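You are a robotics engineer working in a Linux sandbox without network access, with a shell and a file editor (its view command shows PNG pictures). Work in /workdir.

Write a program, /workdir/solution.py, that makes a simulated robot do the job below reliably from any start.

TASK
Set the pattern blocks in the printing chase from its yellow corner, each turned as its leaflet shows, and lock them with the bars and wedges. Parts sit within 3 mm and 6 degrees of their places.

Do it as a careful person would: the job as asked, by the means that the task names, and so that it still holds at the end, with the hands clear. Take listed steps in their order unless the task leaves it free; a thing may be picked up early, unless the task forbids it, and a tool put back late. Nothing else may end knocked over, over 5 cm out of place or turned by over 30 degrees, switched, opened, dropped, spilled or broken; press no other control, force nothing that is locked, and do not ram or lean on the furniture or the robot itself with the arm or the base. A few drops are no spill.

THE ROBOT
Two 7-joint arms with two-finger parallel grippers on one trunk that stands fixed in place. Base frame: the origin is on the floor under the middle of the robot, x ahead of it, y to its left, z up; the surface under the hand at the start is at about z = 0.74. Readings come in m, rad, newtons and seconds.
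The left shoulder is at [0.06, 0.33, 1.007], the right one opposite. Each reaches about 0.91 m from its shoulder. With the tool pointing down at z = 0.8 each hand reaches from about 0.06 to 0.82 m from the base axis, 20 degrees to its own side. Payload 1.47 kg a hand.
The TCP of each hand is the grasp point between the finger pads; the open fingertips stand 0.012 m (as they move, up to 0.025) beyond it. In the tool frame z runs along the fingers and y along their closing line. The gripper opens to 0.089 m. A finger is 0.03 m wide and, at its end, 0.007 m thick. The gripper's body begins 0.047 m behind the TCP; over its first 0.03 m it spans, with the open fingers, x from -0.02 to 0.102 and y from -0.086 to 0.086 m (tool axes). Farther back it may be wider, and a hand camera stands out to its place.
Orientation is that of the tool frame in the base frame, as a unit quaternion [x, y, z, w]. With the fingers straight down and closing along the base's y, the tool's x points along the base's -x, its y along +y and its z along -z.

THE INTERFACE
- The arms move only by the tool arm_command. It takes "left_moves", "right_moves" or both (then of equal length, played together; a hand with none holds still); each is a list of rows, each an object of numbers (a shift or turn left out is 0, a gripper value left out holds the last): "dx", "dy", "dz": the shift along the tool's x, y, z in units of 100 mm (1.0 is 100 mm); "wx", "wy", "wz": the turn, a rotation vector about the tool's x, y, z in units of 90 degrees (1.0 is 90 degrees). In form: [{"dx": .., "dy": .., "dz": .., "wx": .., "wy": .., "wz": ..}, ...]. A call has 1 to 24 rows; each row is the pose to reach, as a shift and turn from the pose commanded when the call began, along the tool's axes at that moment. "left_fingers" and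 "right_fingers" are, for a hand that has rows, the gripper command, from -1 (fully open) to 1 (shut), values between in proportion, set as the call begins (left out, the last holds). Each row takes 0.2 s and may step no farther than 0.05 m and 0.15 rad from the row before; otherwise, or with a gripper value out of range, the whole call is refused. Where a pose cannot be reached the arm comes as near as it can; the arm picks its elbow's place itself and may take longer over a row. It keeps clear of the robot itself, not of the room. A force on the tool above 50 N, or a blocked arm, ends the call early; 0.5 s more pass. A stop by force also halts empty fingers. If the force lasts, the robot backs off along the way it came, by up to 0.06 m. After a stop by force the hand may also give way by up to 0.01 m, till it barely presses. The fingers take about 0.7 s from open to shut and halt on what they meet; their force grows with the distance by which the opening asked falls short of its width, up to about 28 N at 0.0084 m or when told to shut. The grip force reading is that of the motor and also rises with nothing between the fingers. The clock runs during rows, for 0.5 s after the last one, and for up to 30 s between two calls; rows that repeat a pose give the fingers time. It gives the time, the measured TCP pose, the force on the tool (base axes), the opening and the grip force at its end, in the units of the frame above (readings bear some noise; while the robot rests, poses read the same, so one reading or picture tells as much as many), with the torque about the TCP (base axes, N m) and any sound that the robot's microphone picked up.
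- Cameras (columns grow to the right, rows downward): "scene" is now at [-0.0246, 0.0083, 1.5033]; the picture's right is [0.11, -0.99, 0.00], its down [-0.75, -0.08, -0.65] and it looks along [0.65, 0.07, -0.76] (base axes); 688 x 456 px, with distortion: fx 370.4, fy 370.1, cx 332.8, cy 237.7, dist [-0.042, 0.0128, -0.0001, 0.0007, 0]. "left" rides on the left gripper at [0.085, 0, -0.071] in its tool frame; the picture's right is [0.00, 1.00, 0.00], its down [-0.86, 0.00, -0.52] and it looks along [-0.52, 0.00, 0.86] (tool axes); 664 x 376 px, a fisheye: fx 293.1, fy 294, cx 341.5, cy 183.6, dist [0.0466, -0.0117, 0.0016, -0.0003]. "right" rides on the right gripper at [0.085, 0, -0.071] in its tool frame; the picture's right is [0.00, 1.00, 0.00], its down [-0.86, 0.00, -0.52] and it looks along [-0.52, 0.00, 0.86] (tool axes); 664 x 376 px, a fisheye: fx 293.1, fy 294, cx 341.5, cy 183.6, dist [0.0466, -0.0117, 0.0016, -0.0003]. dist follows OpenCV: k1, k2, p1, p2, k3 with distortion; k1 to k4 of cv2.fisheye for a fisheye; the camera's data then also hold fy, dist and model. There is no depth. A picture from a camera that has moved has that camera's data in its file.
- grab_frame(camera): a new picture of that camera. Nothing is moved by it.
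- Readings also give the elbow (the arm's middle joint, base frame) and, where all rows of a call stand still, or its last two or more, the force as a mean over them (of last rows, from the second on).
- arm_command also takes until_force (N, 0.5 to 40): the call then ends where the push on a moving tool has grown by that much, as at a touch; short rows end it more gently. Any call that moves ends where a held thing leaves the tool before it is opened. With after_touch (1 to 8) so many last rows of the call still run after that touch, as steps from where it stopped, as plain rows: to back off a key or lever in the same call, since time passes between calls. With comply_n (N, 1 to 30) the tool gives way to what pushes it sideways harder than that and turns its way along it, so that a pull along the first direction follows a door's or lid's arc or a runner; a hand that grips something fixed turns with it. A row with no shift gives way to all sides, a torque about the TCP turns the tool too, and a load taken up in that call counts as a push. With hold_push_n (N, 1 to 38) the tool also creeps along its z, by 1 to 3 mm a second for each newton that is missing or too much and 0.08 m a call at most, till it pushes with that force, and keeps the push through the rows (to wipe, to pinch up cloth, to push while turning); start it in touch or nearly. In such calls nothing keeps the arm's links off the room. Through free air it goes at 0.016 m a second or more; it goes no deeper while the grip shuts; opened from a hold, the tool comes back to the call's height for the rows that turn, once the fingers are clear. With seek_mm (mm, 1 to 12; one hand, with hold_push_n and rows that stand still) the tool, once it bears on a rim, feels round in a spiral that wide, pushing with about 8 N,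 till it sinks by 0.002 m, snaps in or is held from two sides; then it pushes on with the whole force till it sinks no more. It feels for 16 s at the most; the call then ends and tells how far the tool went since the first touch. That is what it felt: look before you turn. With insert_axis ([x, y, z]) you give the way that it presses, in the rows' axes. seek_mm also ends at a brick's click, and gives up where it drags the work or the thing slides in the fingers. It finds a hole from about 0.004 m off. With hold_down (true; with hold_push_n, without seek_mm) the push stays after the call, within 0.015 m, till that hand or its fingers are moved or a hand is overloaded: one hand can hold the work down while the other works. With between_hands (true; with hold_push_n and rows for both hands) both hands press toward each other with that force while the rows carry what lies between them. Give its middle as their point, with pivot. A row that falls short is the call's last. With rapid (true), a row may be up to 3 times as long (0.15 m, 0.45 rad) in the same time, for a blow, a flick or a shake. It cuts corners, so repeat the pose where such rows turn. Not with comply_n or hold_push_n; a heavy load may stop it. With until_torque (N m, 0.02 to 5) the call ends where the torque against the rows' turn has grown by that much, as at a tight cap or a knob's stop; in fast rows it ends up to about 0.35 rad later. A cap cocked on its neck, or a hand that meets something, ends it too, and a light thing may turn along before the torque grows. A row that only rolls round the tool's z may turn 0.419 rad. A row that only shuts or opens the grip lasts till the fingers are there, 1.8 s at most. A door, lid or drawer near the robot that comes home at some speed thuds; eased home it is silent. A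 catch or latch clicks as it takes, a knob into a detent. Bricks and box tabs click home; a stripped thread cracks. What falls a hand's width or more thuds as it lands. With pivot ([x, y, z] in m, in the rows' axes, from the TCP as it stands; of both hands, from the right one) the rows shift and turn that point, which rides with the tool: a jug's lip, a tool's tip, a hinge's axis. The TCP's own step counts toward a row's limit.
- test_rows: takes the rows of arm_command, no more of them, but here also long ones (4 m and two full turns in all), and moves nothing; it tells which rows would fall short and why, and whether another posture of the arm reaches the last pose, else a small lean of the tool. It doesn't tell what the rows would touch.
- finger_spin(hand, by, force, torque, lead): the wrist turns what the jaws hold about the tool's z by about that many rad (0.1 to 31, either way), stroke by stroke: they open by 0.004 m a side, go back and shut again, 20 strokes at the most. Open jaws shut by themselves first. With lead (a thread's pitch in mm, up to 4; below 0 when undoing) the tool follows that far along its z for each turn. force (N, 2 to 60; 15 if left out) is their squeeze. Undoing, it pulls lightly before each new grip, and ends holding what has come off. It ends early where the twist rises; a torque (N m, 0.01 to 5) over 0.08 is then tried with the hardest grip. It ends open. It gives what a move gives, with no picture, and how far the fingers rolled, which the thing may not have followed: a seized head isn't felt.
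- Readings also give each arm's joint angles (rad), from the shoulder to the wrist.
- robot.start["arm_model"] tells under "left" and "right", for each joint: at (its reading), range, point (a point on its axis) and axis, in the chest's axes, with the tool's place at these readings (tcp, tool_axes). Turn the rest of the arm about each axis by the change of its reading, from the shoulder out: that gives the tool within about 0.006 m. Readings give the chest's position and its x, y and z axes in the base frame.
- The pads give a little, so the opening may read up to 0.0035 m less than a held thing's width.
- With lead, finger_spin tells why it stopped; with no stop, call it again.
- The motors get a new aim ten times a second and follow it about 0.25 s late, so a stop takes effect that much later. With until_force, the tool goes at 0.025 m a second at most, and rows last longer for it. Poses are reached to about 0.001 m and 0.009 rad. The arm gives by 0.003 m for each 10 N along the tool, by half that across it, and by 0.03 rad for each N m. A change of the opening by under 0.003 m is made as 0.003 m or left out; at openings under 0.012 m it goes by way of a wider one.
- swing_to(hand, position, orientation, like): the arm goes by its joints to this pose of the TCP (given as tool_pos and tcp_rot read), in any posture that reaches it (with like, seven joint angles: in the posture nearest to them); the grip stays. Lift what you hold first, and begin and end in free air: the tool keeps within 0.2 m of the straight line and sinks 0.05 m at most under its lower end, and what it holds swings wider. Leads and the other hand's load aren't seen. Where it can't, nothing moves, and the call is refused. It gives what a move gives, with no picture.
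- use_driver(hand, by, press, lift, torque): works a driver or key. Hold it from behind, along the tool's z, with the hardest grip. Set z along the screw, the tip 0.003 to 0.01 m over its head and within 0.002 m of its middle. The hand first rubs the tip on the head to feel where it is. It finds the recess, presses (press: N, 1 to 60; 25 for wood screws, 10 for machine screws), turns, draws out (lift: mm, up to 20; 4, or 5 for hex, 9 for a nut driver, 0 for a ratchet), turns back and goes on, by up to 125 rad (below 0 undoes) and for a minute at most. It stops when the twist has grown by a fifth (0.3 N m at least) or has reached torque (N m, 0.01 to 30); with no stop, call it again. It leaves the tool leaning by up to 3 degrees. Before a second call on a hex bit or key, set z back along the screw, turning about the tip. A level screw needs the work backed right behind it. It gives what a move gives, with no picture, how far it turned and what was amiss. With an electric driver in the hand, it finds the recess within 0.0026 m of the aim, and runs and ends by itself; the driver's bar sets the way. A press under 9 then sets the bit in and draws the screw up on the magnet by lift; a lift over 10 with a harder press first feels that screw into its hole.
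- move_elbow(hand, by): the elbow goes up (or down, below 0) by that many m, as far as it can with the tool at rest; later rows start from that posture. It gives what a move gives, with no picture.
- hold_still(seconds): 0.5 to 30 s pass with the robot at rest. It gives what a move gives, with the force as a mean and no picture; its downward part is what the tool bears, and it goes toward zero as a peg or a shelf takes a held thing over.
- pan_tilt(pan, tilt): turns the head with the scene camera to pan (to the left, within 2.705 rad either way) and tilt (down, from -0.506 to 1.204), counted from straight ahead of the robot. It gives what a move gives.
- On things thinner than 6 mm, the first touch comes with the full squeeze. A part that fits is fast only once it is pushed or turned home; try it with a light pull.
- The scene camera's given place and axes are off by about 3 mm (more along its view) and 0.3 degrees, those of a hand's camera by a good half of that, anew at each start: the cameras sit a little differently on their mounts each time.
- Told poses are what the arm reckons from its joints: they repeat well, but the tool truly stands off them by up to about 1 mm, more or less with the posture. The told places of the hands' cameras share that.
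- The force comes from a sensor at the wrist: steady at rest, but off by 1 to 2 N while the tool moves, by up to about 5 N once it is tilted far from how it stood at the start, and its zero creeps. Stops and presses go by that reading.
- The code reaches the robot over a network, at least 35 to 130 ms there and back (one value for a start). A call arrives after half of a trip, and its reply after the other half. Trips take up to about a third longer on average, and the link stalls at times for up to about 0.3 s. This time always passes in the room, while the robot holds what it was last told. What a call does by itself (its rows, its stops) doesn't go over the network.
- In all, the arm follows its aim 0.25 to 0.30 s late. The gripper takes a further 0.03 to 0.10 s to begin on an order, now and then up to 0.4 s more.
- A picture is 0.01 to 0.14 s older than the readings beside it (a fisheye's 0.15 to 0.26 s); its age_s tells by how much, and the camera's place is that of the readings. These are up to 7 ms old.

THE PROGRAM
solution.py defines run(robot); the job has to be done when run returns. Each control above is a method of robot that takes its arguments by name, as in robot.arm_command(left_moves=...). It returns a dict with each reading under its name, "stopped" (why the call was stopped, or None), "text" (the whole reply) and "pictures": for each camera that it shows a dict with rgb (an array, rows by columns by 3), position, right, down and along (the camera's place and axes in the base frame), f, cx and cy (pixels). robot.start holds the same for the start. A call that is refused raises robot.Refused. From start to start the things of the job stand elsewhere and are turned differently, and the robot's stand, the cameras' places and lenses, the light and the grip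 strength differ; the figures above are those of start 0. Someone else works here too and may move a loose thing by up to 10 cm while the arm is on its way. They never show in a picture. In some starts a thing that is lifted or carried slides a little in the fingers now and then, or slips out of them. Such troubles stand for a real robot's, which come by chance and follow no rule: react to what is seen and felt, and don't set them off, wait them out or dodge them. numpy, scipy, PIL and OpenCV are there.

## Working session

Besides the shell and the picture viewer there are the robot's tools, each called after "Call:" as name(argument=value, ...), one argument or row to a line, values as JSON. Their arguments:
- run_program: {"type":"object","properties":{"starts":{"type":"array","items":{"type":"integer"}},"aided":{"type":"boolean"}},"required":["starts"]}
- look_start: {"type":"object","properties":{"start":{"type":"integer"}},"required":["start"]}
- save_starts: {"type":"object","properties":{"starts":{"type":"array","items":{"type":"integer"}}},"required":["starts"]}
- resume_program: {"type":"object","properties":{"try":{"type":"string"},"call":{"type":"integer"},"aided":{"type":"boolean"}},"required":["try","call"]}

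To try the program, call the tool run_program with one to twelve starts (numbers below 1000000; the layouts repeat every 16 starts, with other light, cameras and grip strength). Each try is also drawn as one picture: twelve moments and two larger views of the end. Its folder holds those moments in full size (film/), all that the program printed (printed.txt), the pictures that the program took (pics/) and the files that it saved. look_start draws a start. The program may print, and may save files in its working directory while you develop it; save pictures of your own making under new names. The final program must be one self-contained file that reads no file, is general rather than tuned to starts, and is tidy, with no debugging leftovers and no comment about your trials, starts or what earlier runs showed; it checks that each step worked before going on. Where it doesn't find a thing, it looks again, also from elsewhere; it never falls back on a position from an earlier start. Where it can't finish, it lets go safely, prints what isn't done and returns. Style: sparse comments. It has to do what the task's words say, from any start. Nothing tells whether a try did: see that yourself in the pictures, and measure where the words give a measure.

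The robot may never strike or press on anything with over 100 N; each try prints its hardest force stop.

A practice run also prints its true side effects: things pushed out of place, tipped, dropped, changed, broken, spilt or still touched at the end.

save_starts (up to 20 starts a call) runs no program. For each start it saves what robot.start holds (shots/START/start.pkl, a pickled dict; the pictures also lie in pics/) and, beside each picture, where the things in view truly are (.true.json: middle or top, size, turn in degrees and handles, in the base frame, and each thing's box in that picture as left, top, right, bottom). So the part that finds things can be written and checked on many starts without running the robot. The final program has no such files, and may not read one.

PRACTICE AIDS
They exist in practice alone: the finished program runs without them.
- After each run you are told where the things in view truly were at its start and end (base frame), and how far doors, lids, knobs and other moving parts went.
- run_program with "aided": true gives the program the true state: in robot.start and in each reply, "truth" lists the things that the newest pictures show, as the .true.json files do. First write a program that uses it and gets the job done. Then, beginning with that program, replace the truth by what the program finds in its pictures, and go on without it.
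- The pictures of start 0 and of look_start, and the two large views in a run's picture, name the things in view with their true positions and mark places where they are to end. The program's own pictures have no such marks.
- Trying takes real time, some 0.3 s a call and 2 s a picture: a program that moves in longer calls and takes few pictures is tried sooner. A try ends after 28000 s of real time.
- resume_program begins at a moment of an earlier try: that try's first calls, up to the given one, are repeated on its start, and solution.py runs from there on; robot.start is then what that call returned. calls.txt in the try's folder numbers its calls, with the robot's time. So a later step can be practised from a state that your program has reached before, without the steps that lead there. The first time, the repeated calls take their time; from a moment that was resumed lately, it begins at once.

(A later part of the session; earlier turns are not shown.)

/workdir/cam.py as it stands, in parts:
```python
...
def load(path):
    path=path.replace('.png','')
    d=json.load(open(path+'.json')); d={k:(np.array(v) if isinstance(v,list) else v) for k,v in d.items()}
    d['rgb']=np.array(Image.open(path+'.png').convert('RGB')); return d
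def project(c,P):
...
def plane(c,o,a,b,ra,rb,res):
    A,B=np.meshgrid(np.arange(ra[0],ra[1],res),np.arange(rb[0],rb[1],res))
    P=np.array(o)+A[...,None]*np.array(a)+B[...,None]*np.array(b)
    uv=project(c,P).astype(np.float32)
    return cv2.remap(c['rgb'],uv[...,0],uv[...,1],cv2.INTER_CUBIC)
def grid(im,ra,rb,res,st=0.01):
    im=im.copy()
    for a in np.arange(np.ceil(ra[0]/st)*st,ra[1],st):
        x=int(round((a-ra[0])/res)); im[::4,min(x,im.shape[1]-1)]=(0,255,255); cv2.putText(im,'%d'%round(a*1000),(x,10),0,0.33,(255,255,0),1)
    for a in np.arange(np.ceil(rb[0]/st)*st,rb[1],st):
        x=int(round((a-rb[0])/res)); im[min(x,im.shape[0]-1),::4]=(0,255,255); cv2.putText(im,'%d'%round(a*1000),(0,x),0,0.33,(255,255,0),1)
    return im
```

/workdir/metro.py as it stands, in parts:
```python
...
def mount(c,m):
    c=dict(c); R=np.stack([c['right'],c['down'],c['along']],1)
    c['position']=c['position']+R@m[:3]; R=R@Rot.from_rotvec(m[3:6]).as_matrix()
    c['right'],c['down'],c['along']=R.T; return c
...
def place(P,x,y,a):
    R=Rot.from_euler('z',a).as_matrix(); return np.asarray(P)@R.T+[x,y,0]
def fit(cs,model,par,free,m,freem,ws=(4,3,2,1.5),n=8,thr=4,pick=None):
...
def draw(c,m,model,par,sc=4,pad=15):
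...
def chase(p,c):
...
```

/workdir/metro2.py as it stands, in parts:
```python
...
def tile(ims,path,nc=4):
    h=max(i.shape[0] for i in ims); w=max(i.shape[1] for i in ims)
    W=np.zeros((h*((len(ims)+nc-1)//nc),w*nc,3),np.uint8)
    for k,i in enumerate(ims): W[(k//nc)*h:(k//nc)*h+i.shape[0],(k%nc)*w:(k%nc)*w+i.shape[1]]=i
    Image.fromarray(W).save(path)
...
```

View /workdir/v/a.png

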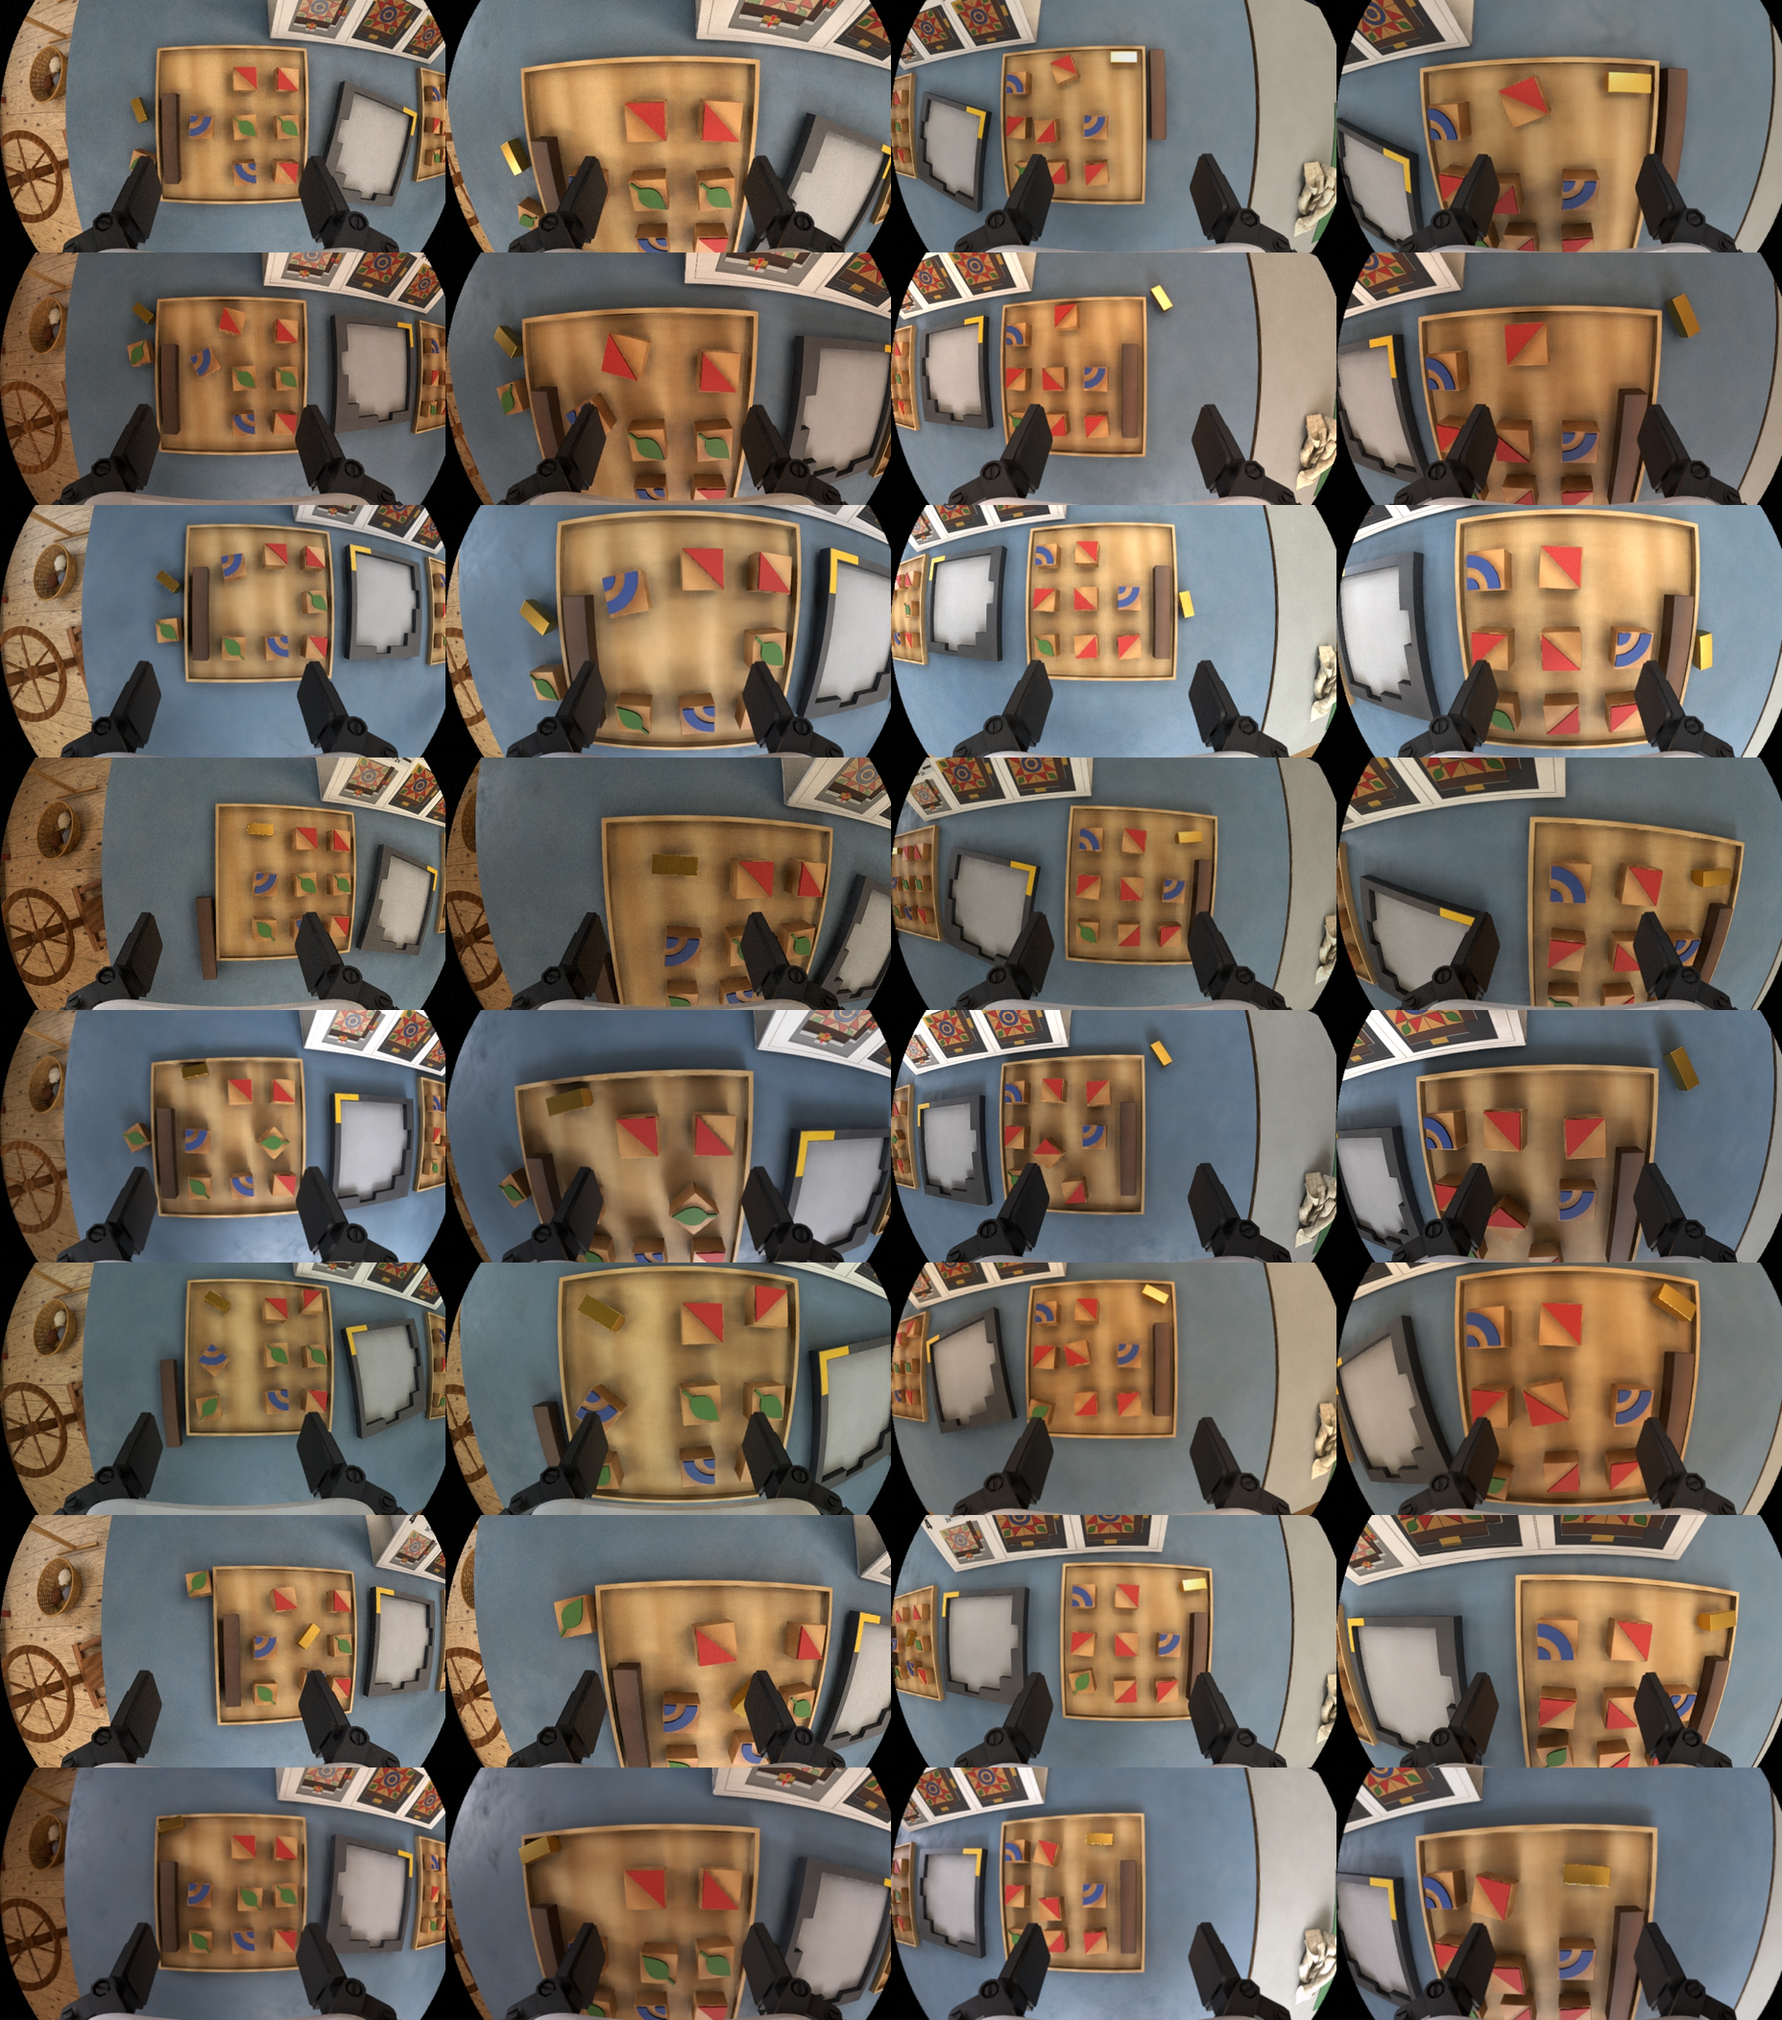

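```bash
cd /workdir; cat > m3.py <<'E'
from metro2 import *
L=lambda s:[load(f'runs/004_start0/pics/{n}_left') for n in s.split()]
ims=[]
for n,x,y,a in (('054',0.652,0.2,-176),('054',.579,.2,86),('056',.725,.2,-92),('059',.579,.266,95),('056',0.652,0.2,-176),('052',0.652,0.266,-175)):
    c=mount(L(n)[0],m); a=np.radians(a); ex=np.array([np.cos(a),np.sin(a),0]); ey=np.array([-np.sin(a),np.cos(a),0]); r=(-.024,.024)
    ims.append(grid(plane(c,[x-.001,y+.001,0.774],ex,-ey,r,r,0.0001),r,r,0.0001,0.006))
tile(ims,'v/a.png',3)
E
python3 m3.py
cat > col.py <<'E'
from cam import *
import glob
np.set_printoptions(precision=2,suppress=True,linewidth=200)
def truth(i):
    seen={}
    for c in ['scene','left','right']:
        for t in json.load(open(f'/workdir/shots/{i%16}/pics/000_{c}.true.json'))['things']:
            seen[(t['name'],tuple(t['centre']))]=t
    return list(seen.values())
if __name__=='__main__':
  for i in range(1,9):
    T=truth(i)
    for side in ('left','right'):
        f=sorted(glob.glob(f'runs/006_start{i}/pics/*_{side}.png'))
        out=[]
        for ff in f[2:3]:
            c=load(ff); im=cv2.blur(c['rgb'].astype(np.float32),(3,3))+1
            def col(P):
                uv=project(c,P).round().astype(int); uv=uv[(uv[:,0]>60)&(uv[:,0]<600)&(uv[:,1]>0)&(uv[:,1]<370)]
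                v=np.median(im[uv[:,1],uv[:,0]],0); return np.array([np.log(v[0]/v[1]),np.log(v[2]/v[1]),np.log(v[1])])
            ch=[t for t in T if 'chase' in t['name']][0]['centre']
            fl=col([[ch[0]+a,ch[1]+b,0.748] for a in(-.02,0,.02) for b in (-.02,0,.02)])
            tb=col([[0.46+a,0.04+b,0.74] for a in(-.02,0,.02) for b in (-.02,0,.02)])
            def mot(n,o):
                return col([[t['centre'][0]+o[0]*np.cos(np.radians(t['yaw']))-o[1]*np.sin(np.radians(t['yaw'])),t['centre'][1]+o[0]*np.sin(np.radians(t['yaw']))+o[1]*np.cos(np.radians(t['yaw'])),t['foot_top_z'][1]] for t in T if n in t['name']])
            print(i,side[0],'floor',fl,'table',tb-fl,'leaf',mot('leaf',(0,0))-fl,'ring',mot('ring',(0,0))-fl,'p1',mot('point',(-.008,-.008))-fl,'p2',mot('point',(.008,.008))-fl)
E
python3 col.py
```

```text
1 l floor [ 0.07 -0.06  5.27] table [-0.15  0.13 -0.46] leaf [-0.34 -0.59 -0.5 ] ring [-0.09  0.38 -0.81] p1 [ 1.06 -0.09 -1.06] p2 [ 0.27 -0.44 -0.18]
1 r floor [ 0.05 -0.04  5.14] table [-0.11  0.13 -0.54] leaf [-0.34 -0.58 -0.46] ring [-0.13  0.42 -0.82] p1 [ 1.07 -0.11 -0.99] p2 [ 0.3  -0.42 -0.15]
2 l floor [ 0.11 -0.09  5.02] table [-0.15  0.13 -0.24] leaf [-0.36 -0.61 -0.46] ring [-0.12  0.49 -0.87] p1 [ 1.15 -0.1  -1.1 ] p2 [ 0.33 -0.44 -0.27]
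2 r floor [ 0.1  -0.08  5.08] table [-0.15  0.13 -0.29] leaf [-0.36 -0.61 -0.44] ring [-0.12  0.49 -0.88] p1 [ 1.11 -0.13 -1.11] p2 [ 0.31 -0.46 -0.23]
3 l floor [ 0.01 -0.01  5.21] table [-0.18  0.14 -0.3 ] leaf [-0.36 -0.55 -0.43] ring [-0.16  0.44 -0.74] p1 [ 1.04 -0.13 -0.96] p2 [ 0.28 -0.4  -0.23]
3 r floor [ 0.02 -0.01  5.34] table [-0.19  0.15 -0.34] leaf [-0.36 -0.55 -0.42] ring [-0.18  0.49 -0.79] p1 [ 1.05 -0.09 -1.02] p2 [ 0.27 -0.44 -0.16]
4 l floor [ 0.06 -0.1   5.21] table [-0.17  0.12 -0.36] leaf [-0.33 -0.57 -0.52] ring [-0.12  0.37 -0.86] p1 [ 1.1  -0.1  -1.14] p2 [ 0.32 -0.5  -0.52]
4 r floor [ 0.05 -0.07  5.02] table [-0.18  0.14 -0.45] leaf [-0.35 -0.61 -0.52] ring [-0.19  0.42 -0.89] p1 [ 1.18 -0.11 -1.18] p2 [ 0.3  -0.48 -0.2 ]
5 l floor [0.   0.03 5.16] table [-0.13  0.1  -0.17] leaf [-0.36 -0.61 -0.51] ring [-0.24  0.44 -0.88] p1 [ 1.14 -0.09 -1.12] p2 [ 0.31 -0.45 -0.19]
5 r floor [0.02 0.02 5.08] table [-0.13  0.09 -0.25] leaf [-0.38 -0.65 -0.46] ring [-0.18  0.51 -0.93] p1 [ 1.26 -0.14 -1.24] p2 [ 0.31 -0.52 -0.21]
6 l floor [-0.01 -0.06  5.12] table [-0.18  0.14 -0.28] leaf [-0.33 -0.59 -0.46] ring [-0.14  0.48 -0.78] p1 [ 1.12 -0.13 -1.1 ] p2 [ 0.31 -0.51 -0.23]
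6 r floor [ 0.11 -0.12  5.1 ] table [-0.18  0.14 -0.36] leaf [-0.34 -0.6  -0.46] ring [-0.14  0.46 -0.84] p1 [ 1.15 -0.13 -1.08] p2 [ 0.3  -0.51 -0.21]
7 l floor [ 0.06 -0.06  5.29] table [-0.18  0.14 -0.3 ] leaf [-0.32 -0.54 -0.47] ring [-0.18  0.43 -0.86] p1 [ 1.07 -0.05 -1.14] p2 [ 0.29 -0.47 -0.28]
7 r floor [ 0.06 -0.06  5.19] table [-0.18  0.16 -0.4 ] leaf [-0.37 -0.64 -0.49] ring [-0.16  0.37 -0.76] p1 [ 1.11 -0.07 -1.11] p2 [ 0.29 -0.46 -0.22]
8 l floor [ 0.08 -0.03  5.18] table [-0.14  0.1  -0.25] leaf [-0.32 -0.48 -0.5 ] ring [-0.19  0.36 -0.8 ] p1 [ 1.12 -0.13 -1.04] p2 [ 0.28 -0.43 -0.17]
8 r floor [0.04 0.01 5.07] table [-0.14  0.11 -0.25] leaf [-0.31 -0.49 -0.49] ring [-0.16  0.36 -0.73] p1 [ 1.18 -0.13 -1.04] p2 [ 0.32 -0.46 -0.15]
```

View /workdir/v/a.png

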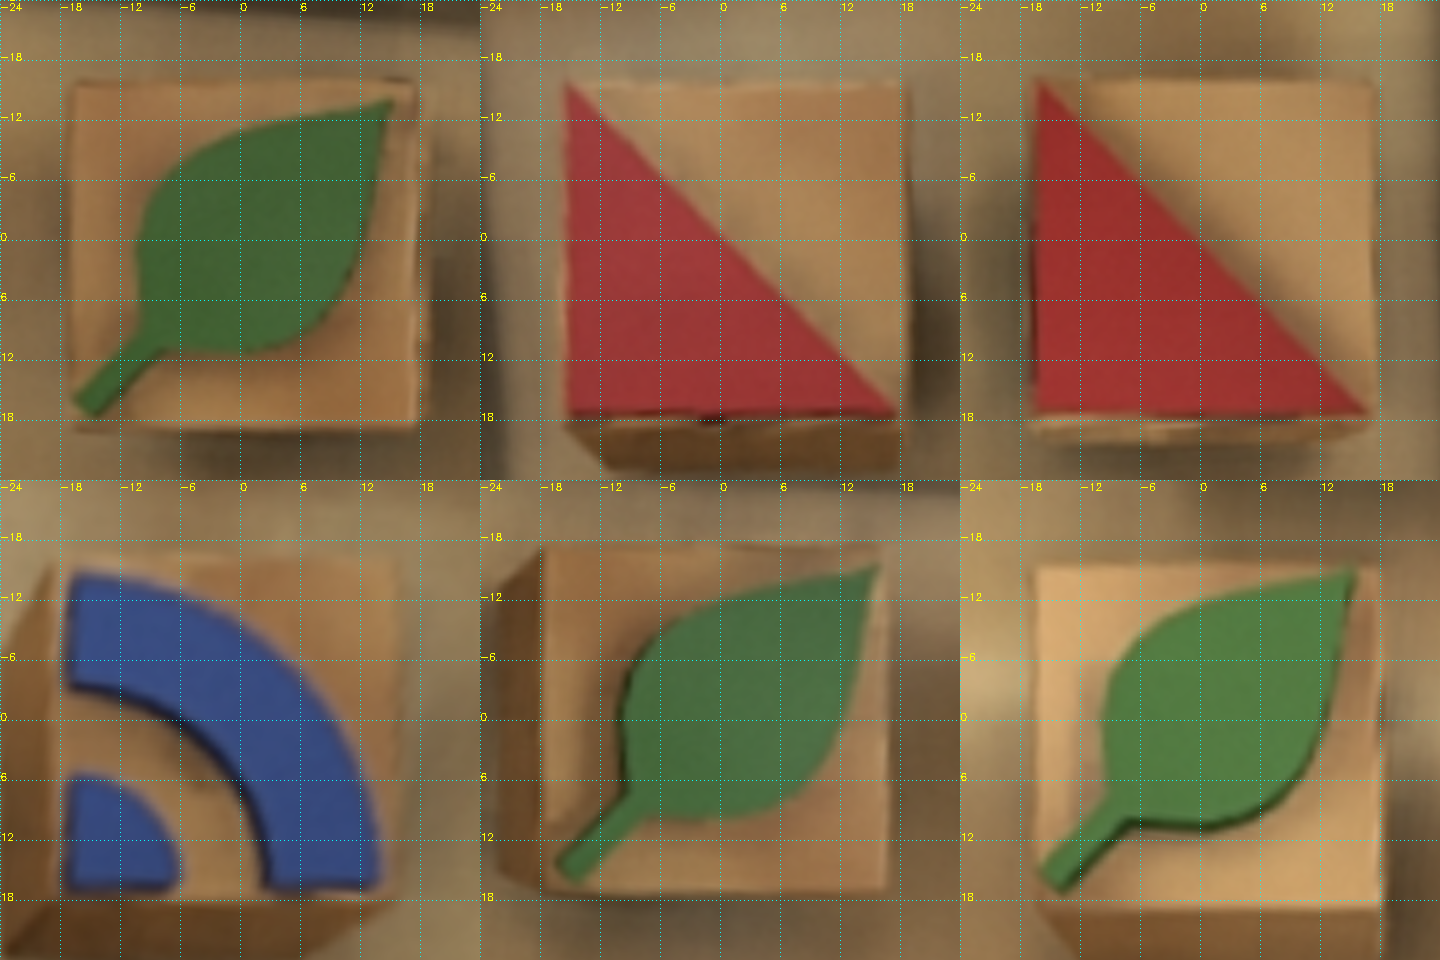

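```bash
cd /workdir; mkdir -p src; cat > src/a_model.py <<'E'
"""Set the star forme: 16 pattern blocks, two bars and two wedges in the printing chase."""
import cv2
import numpy as np
from scipy.spatial.transform import Rotation

MM = 0.001
DEG = np.pi / 180
UP = np.array([0.0, 0.0, 1.0])

TABLE, TRAY_FLOOR, TRAY_RIM, CHASE_FLOOR, CHASE_TOP = 0.740, 0.746, 0.756, 0.748, 0.760
TRAY_HALF, RIM_WIDTH = np.array([0.131, 0.124]), 0.005
LEAFLET_LEAN, LEAFLET_HEIGHT = 0.50, 0.27

# The chase's frame is that of the leaflet's view from above: yellow corner at -x, +y.
OUTER, INNER, SLOT, POCKET, STEP = 104 * MM, 92 * MM, 80 * MM, 94.5 * MM, 53 * MM
POCKET_MID, POCKET_HALF = 19.6 * MM, 20.35 * MM
PITCH = 36.1 * MM

BLOCKS = ("leaf", "point", "ring")
RELIEF = 2 * MM
SIZE = {"bar": np.array([144, 24, 22]) * MM, "wedge": np.array([40, 17, 24]) * MM,
        **{kind: np.array([36, 36, 28]) * MM for kind in BLOCKS}}
COUNT = {"leaf": 4, "point": 8, "ring": 4, "bar": 2, "wedge": 2}

# The leaflet's pattern, with the corner that holds the stem, the red right angle or the ring's centre.
PATTERN = [
    ["leaf SE", "point SW", "point SE", "leaf SW"],
    ["point NE", "ring SE", "ring SW", "point NW"],
    ["point SE", "ring NE", "ring NW", "point SW"],
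    ["leaf NE", "point NW", "point NE", "leaf NW"],
]
CORNER_TURN = {"SW": 0.0, "SE": 90 * DEG, "NE": 180 * DEG, "NW": -90 * DEG}


def wrap(angle, period=2 * np.pi):
    return (angle + period / 2) % period - period / 2


def unit(v):
    return v / np.linalg.norm(v, axis=-1, keepdims=True)


def ramp(x, zero, one):
    return np.clip((x - zero) / (one - zero), 0, 1)


def spin(vector):
    return Rotation.from_rotvec(vector).as_matrix()


class Pose:
    def __init__(self, p=(0, 0, 0), R=None):
        self.p = np.array(p, float)
        self.R = np.eye(3) if R is None else R

    @staticmethod
    def flat(x, y, z, yaw=0.0):
        return Pose((x, y, z), spin(yaw * UP))

    @property
    def yaw(self):
        return np.arctan2(self.R[1, 0], self.R[0, 0])

    @property
    def lean(self):
        return np.arccos(np.clip(self.R[2, 2], -1, 1))

    def __call__(self, points):
        return np.asarray(points) @ self.R.T + self.p

    def __mul__(self, other):
        return Pose(self(other.p), self.R @ other.R)

    def inverse(self):
        return Pose(-self.R.T @ self.p, self.R.T)

    def shifted(self, shift):
        return Pose(self.p + shift, self.R)

    def turned(self, vector, about=None):
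        about, R = self.p if about is None else about, spin(vector)
        return Pose(about + R @ (self.p - about), R @ self.R)


class Box:
    """A part or an obstacle; its pose is that of the middle of its underside."""

    def __init__(self, kind, pose, size=None):
        self.kind, self.pose = kind, pose
        self.size = SIZE[kind] if size is None else np.array(size)

    @property
    def centre(self):
        return self.pose([0, 0, self.size[2] / 2])

    def points(self, n=5):
        t = np.linspace(-0.5, 0.5, n)
        grid = np.stack(np.meshgrid(t, [-0.5, 0.5], [0, 1]), -1).reshape(-1, 3)
        return self.pose(grid * self.size)

    def distance(self, points):
        """Distance of points from the box, negative inside."""
        q = np.abs(self.pose.inverse()(points) - [0, 0, self.size[2] / 2]) - self.size / 2
        return np.linalg.norm(np.maximum(q, 0), axis=-1) + np.minimum(q.max(-1), 0)


def rectangle(a, b):
    return np.array([(-a, -b), (a, -b), (a, b), (-a, b)])


def motif_outlines(kind):
    """Counter-clockwise outlines of a block's relief, with its marked corner at -x, -y."""
    if kind == "point":
        return [np.array([(-16.8, -16.8), (16.8, -16.8), (-16.8, 16.8)]) * MM]
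    if kind == "ring":
        t = np.linspace(0, np.pi / 2, 13)
        arc = np.stack([np.cos(t), np.sin(t)], 1)
        return [(np.vstack([[0, 0], 11 * arc]) - 17) * MM, (np.vstack([31.5 * arc, 20 * arc[::-1]]) - 17) * MM]
    along = [-22.6, -12.6, -8.5, -5, -1.5, 2, 6, 11, 16, 21.3]
    across = [1.5, 1.6, 6.8, 9.9, 11.4, 11.5, 10.1, 7, 3.5, 0.1]
    half = np.stack([along, across], 1)
    return [np.vstack([half * [1, -1], half[::-1]]) @ spin(45 * DEG * UP)[:2, :2].T * MM]


def chase_outlines():
    near, far = POCKET_MID + POCKET_HALF, POCKET_MID - POCKET_HALF
    side = [(SLOT, INNER), (SLOT, near), (POCKET, near), (POCKET, far), (SLOT, far), (SLOT, -STEP)]
    inner = [(-INNER, INNER)] + side + [(STEP, -STEP)] + [(-y, -x) for x, y in side[::-1]]
    return [rectangle(OUTER, OUTER), np.array(inner)]


def tray_outlines():
    return [rectangle(*TRAY_HALF), rectangle(*(TRAY_HALF - RIM_WIDTH))[::-1]]


def walls(kind, pose):
    """The raised rim of a tray or the chase, as boxes."""
    if kind == "tray":
        (a, b), height = TRAY_HALF, TRAY_RIM - TABLE
        spans = [(-a, a, -b, RIM_WIDTH - b), (-a, a, b - RIM_WIDTH, b),
                 (-a, RIM_WIDTH - a, -b, b), (a - RIM_WIDTH, a, -b, b)]
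    else:
        height = CHASE_TOP - TABLE
        spans = [(-OUTER, -INNER, -OUTER, OUTER), (-OUTER, OUTER, INNER, OUTER), (SLOT, OUTER, -OUTER, OUTER),
                 (-OUTER, OUTER, -OUTER, -SLOT), (STEP, OUTER, -OUTER, -STEP)]
    return [Box("wall", pose * Pose(((x0 + x1) / 2, (y0 + y1) / 2, 0)), (x1 - x0, y1 - y0, height))
            for x0, x1, y0, y1 in spans]


def fingertip(opening):
    """How far the fingertips stand beyond the TCP."""
    return np.interp(opening / MM, [0, 13, 22, 36, 45, 53, 67, 89], [25.1, 25.4, 25.3, 24.6, 23.6, 22.4, 19.4, 12.3]) * MM


def finger_points(opening):
    """Points on the lower ends of both fingers (pad and boss), in the tool frame."""
    pad = [(x, z) for x in (-15, 15) for z in (3, 6, 9, 12, 15, 18, 22)] + [(x, 0) for x in range(-12, 13, 4)]
    pad += [(-14.1, 0.9), (14.1, 0.9)]
    boss = [(8 * np.sin(t), 15.5 - 8 * np.cos(t)) for t in np.linspace(-np.pi / 2, np.pi / 2, 7)] + [(-8, 22), (8, 22)]
    half = [(x, y, -z) for x, z in pad for y in (0, 3.5, 7)] + [(x, 12.5, -z) for x, z in boss]
    half = np.array(half) * MM + [0, opening / 2, fingertip(opening)]
    return np.vstack([half, half * [1, -1, 1]])


def hand_points(opening):
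    """Extreme points of the gripper's links, body, camera and wrist, in the tool frame."""
    knuckle = max(0.055, opening / 2 + 0.042)
    half = [(0, knuckle, -0.045), (0, knuckle, -0.075), (0.025, 0.05, -0.047), (-0.025, 0.05, -0.047),
            (0.102, 0.02, -0.055), (0.11, 0.02, -0.085), (-0.06, 0.03, -0.10), (0.05, 0.06, -0.17), (-0.05, 0.06, -0.17)]
    half = np.array(half)
    return np.vstack([half, half * [1, -1, 1], finger_points(opening)[::7]])
E
cat > m4.py <<'E'
from metro2 import *
import glob
# tray size, leaflet lean
L=lambda s:[load(f'runs/004_start0/pics/{n}_left') for n in s.split()]
def tray(p,c):
    segs=[]
    for a,b,s in ((p['a'],p['b'],1),(p['a']-p['r'],p['b']-p['r'],-1)):
        T=place([(-a,-b,p['z']),(a,-b,p['z']),(a,b,p['z']),(-a,b,p['z'])][::s],p['x'],p['y'],p['yaw'])
        for i in range(4): segs.append(([T[i],T[(i+1)%4]],True))
    return segs
cs=L('029 031 050 052 054 056 059')
c=mount(L('054')[0],m); print(onz(c,np.array([[1408-863,1398-976],[975-863,1365-976]])/1.3,0.756)); c=mount(L('033')[0],m); print(onz(c,np.array([[508,112]])/1.3,0.756))
par=dict(x=.651,y=.281,yaw=0,a=.125,b=.128,r=.005,z=.756)
par,_=fit(cs,tray,par,['x','y','yaw','a','b'],m,False,ws=(10,6,4,3),n=12); par,_=fit(cs,tray,par,['x','y','yaw','a','b','r'],m,False,ws=(2,1.5),n=12)
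tile([draw(c,m,tray,par,1) for c in cs[:4]]+[np.array(Image.open(f'runs/006_start{i}/pics/004_scene.png')) for i in (3,4)],'v/a.png',2)
E
python3 m4.py
```

```text
[[0.52302231 0.16239483 0.756     ]
 [0.5185662  0.41084827 0.756     ]]
[[0.77987639 0.40975155 0.756     ]]
10 447 1.405 {'x': 651.12, 'y': 286.06, 'yaw': 0.91, 'a': 129.37, 'b': 125.61} [ 0.15  0.83 -1.22 -0.13  1.63 -0.17]
6 459 1.332 {'x': 651.29, 'y': 286.5, 'yaw': 0.6, 'a': 129.52, 'b': 125.32} [ 0.15  0.83 -1.22 -0.13  1.63 -0.17]
4 441 0.607 {'x': 650.87, 'y': 286.41, 'yaw': 0.5, 'a': 129.85, 'b': 125.33} [ 0.15  0.83 -1.22 -0.13  1.63 -0.17]
3 438 0.479 {'x': 650.78, 'y': 286.31, 'yaw': 0.37, 'a': 129.92, 'b': 125.22} [ 0.15  0.83 -1.22 -0.13  1.63 -0.17]
2 433 0.418 {'x': 650.78, 'y': 286.12, 'yaw': 0.36, 'a': 129.81, 'b': 124.97, 'r': 4.74} [ 0.15  0.83 -1.22 -0.13  1.63 -0.17]
1.5 420 0.393 {'x': 650.78, 'y': 286.06, 'yaw': 0.14, 'a': 129.8, 'b': 125.03, 'r': 4.72} [ 0.15  0.83 -1.22 -0.13  1.63 -0.17]
```

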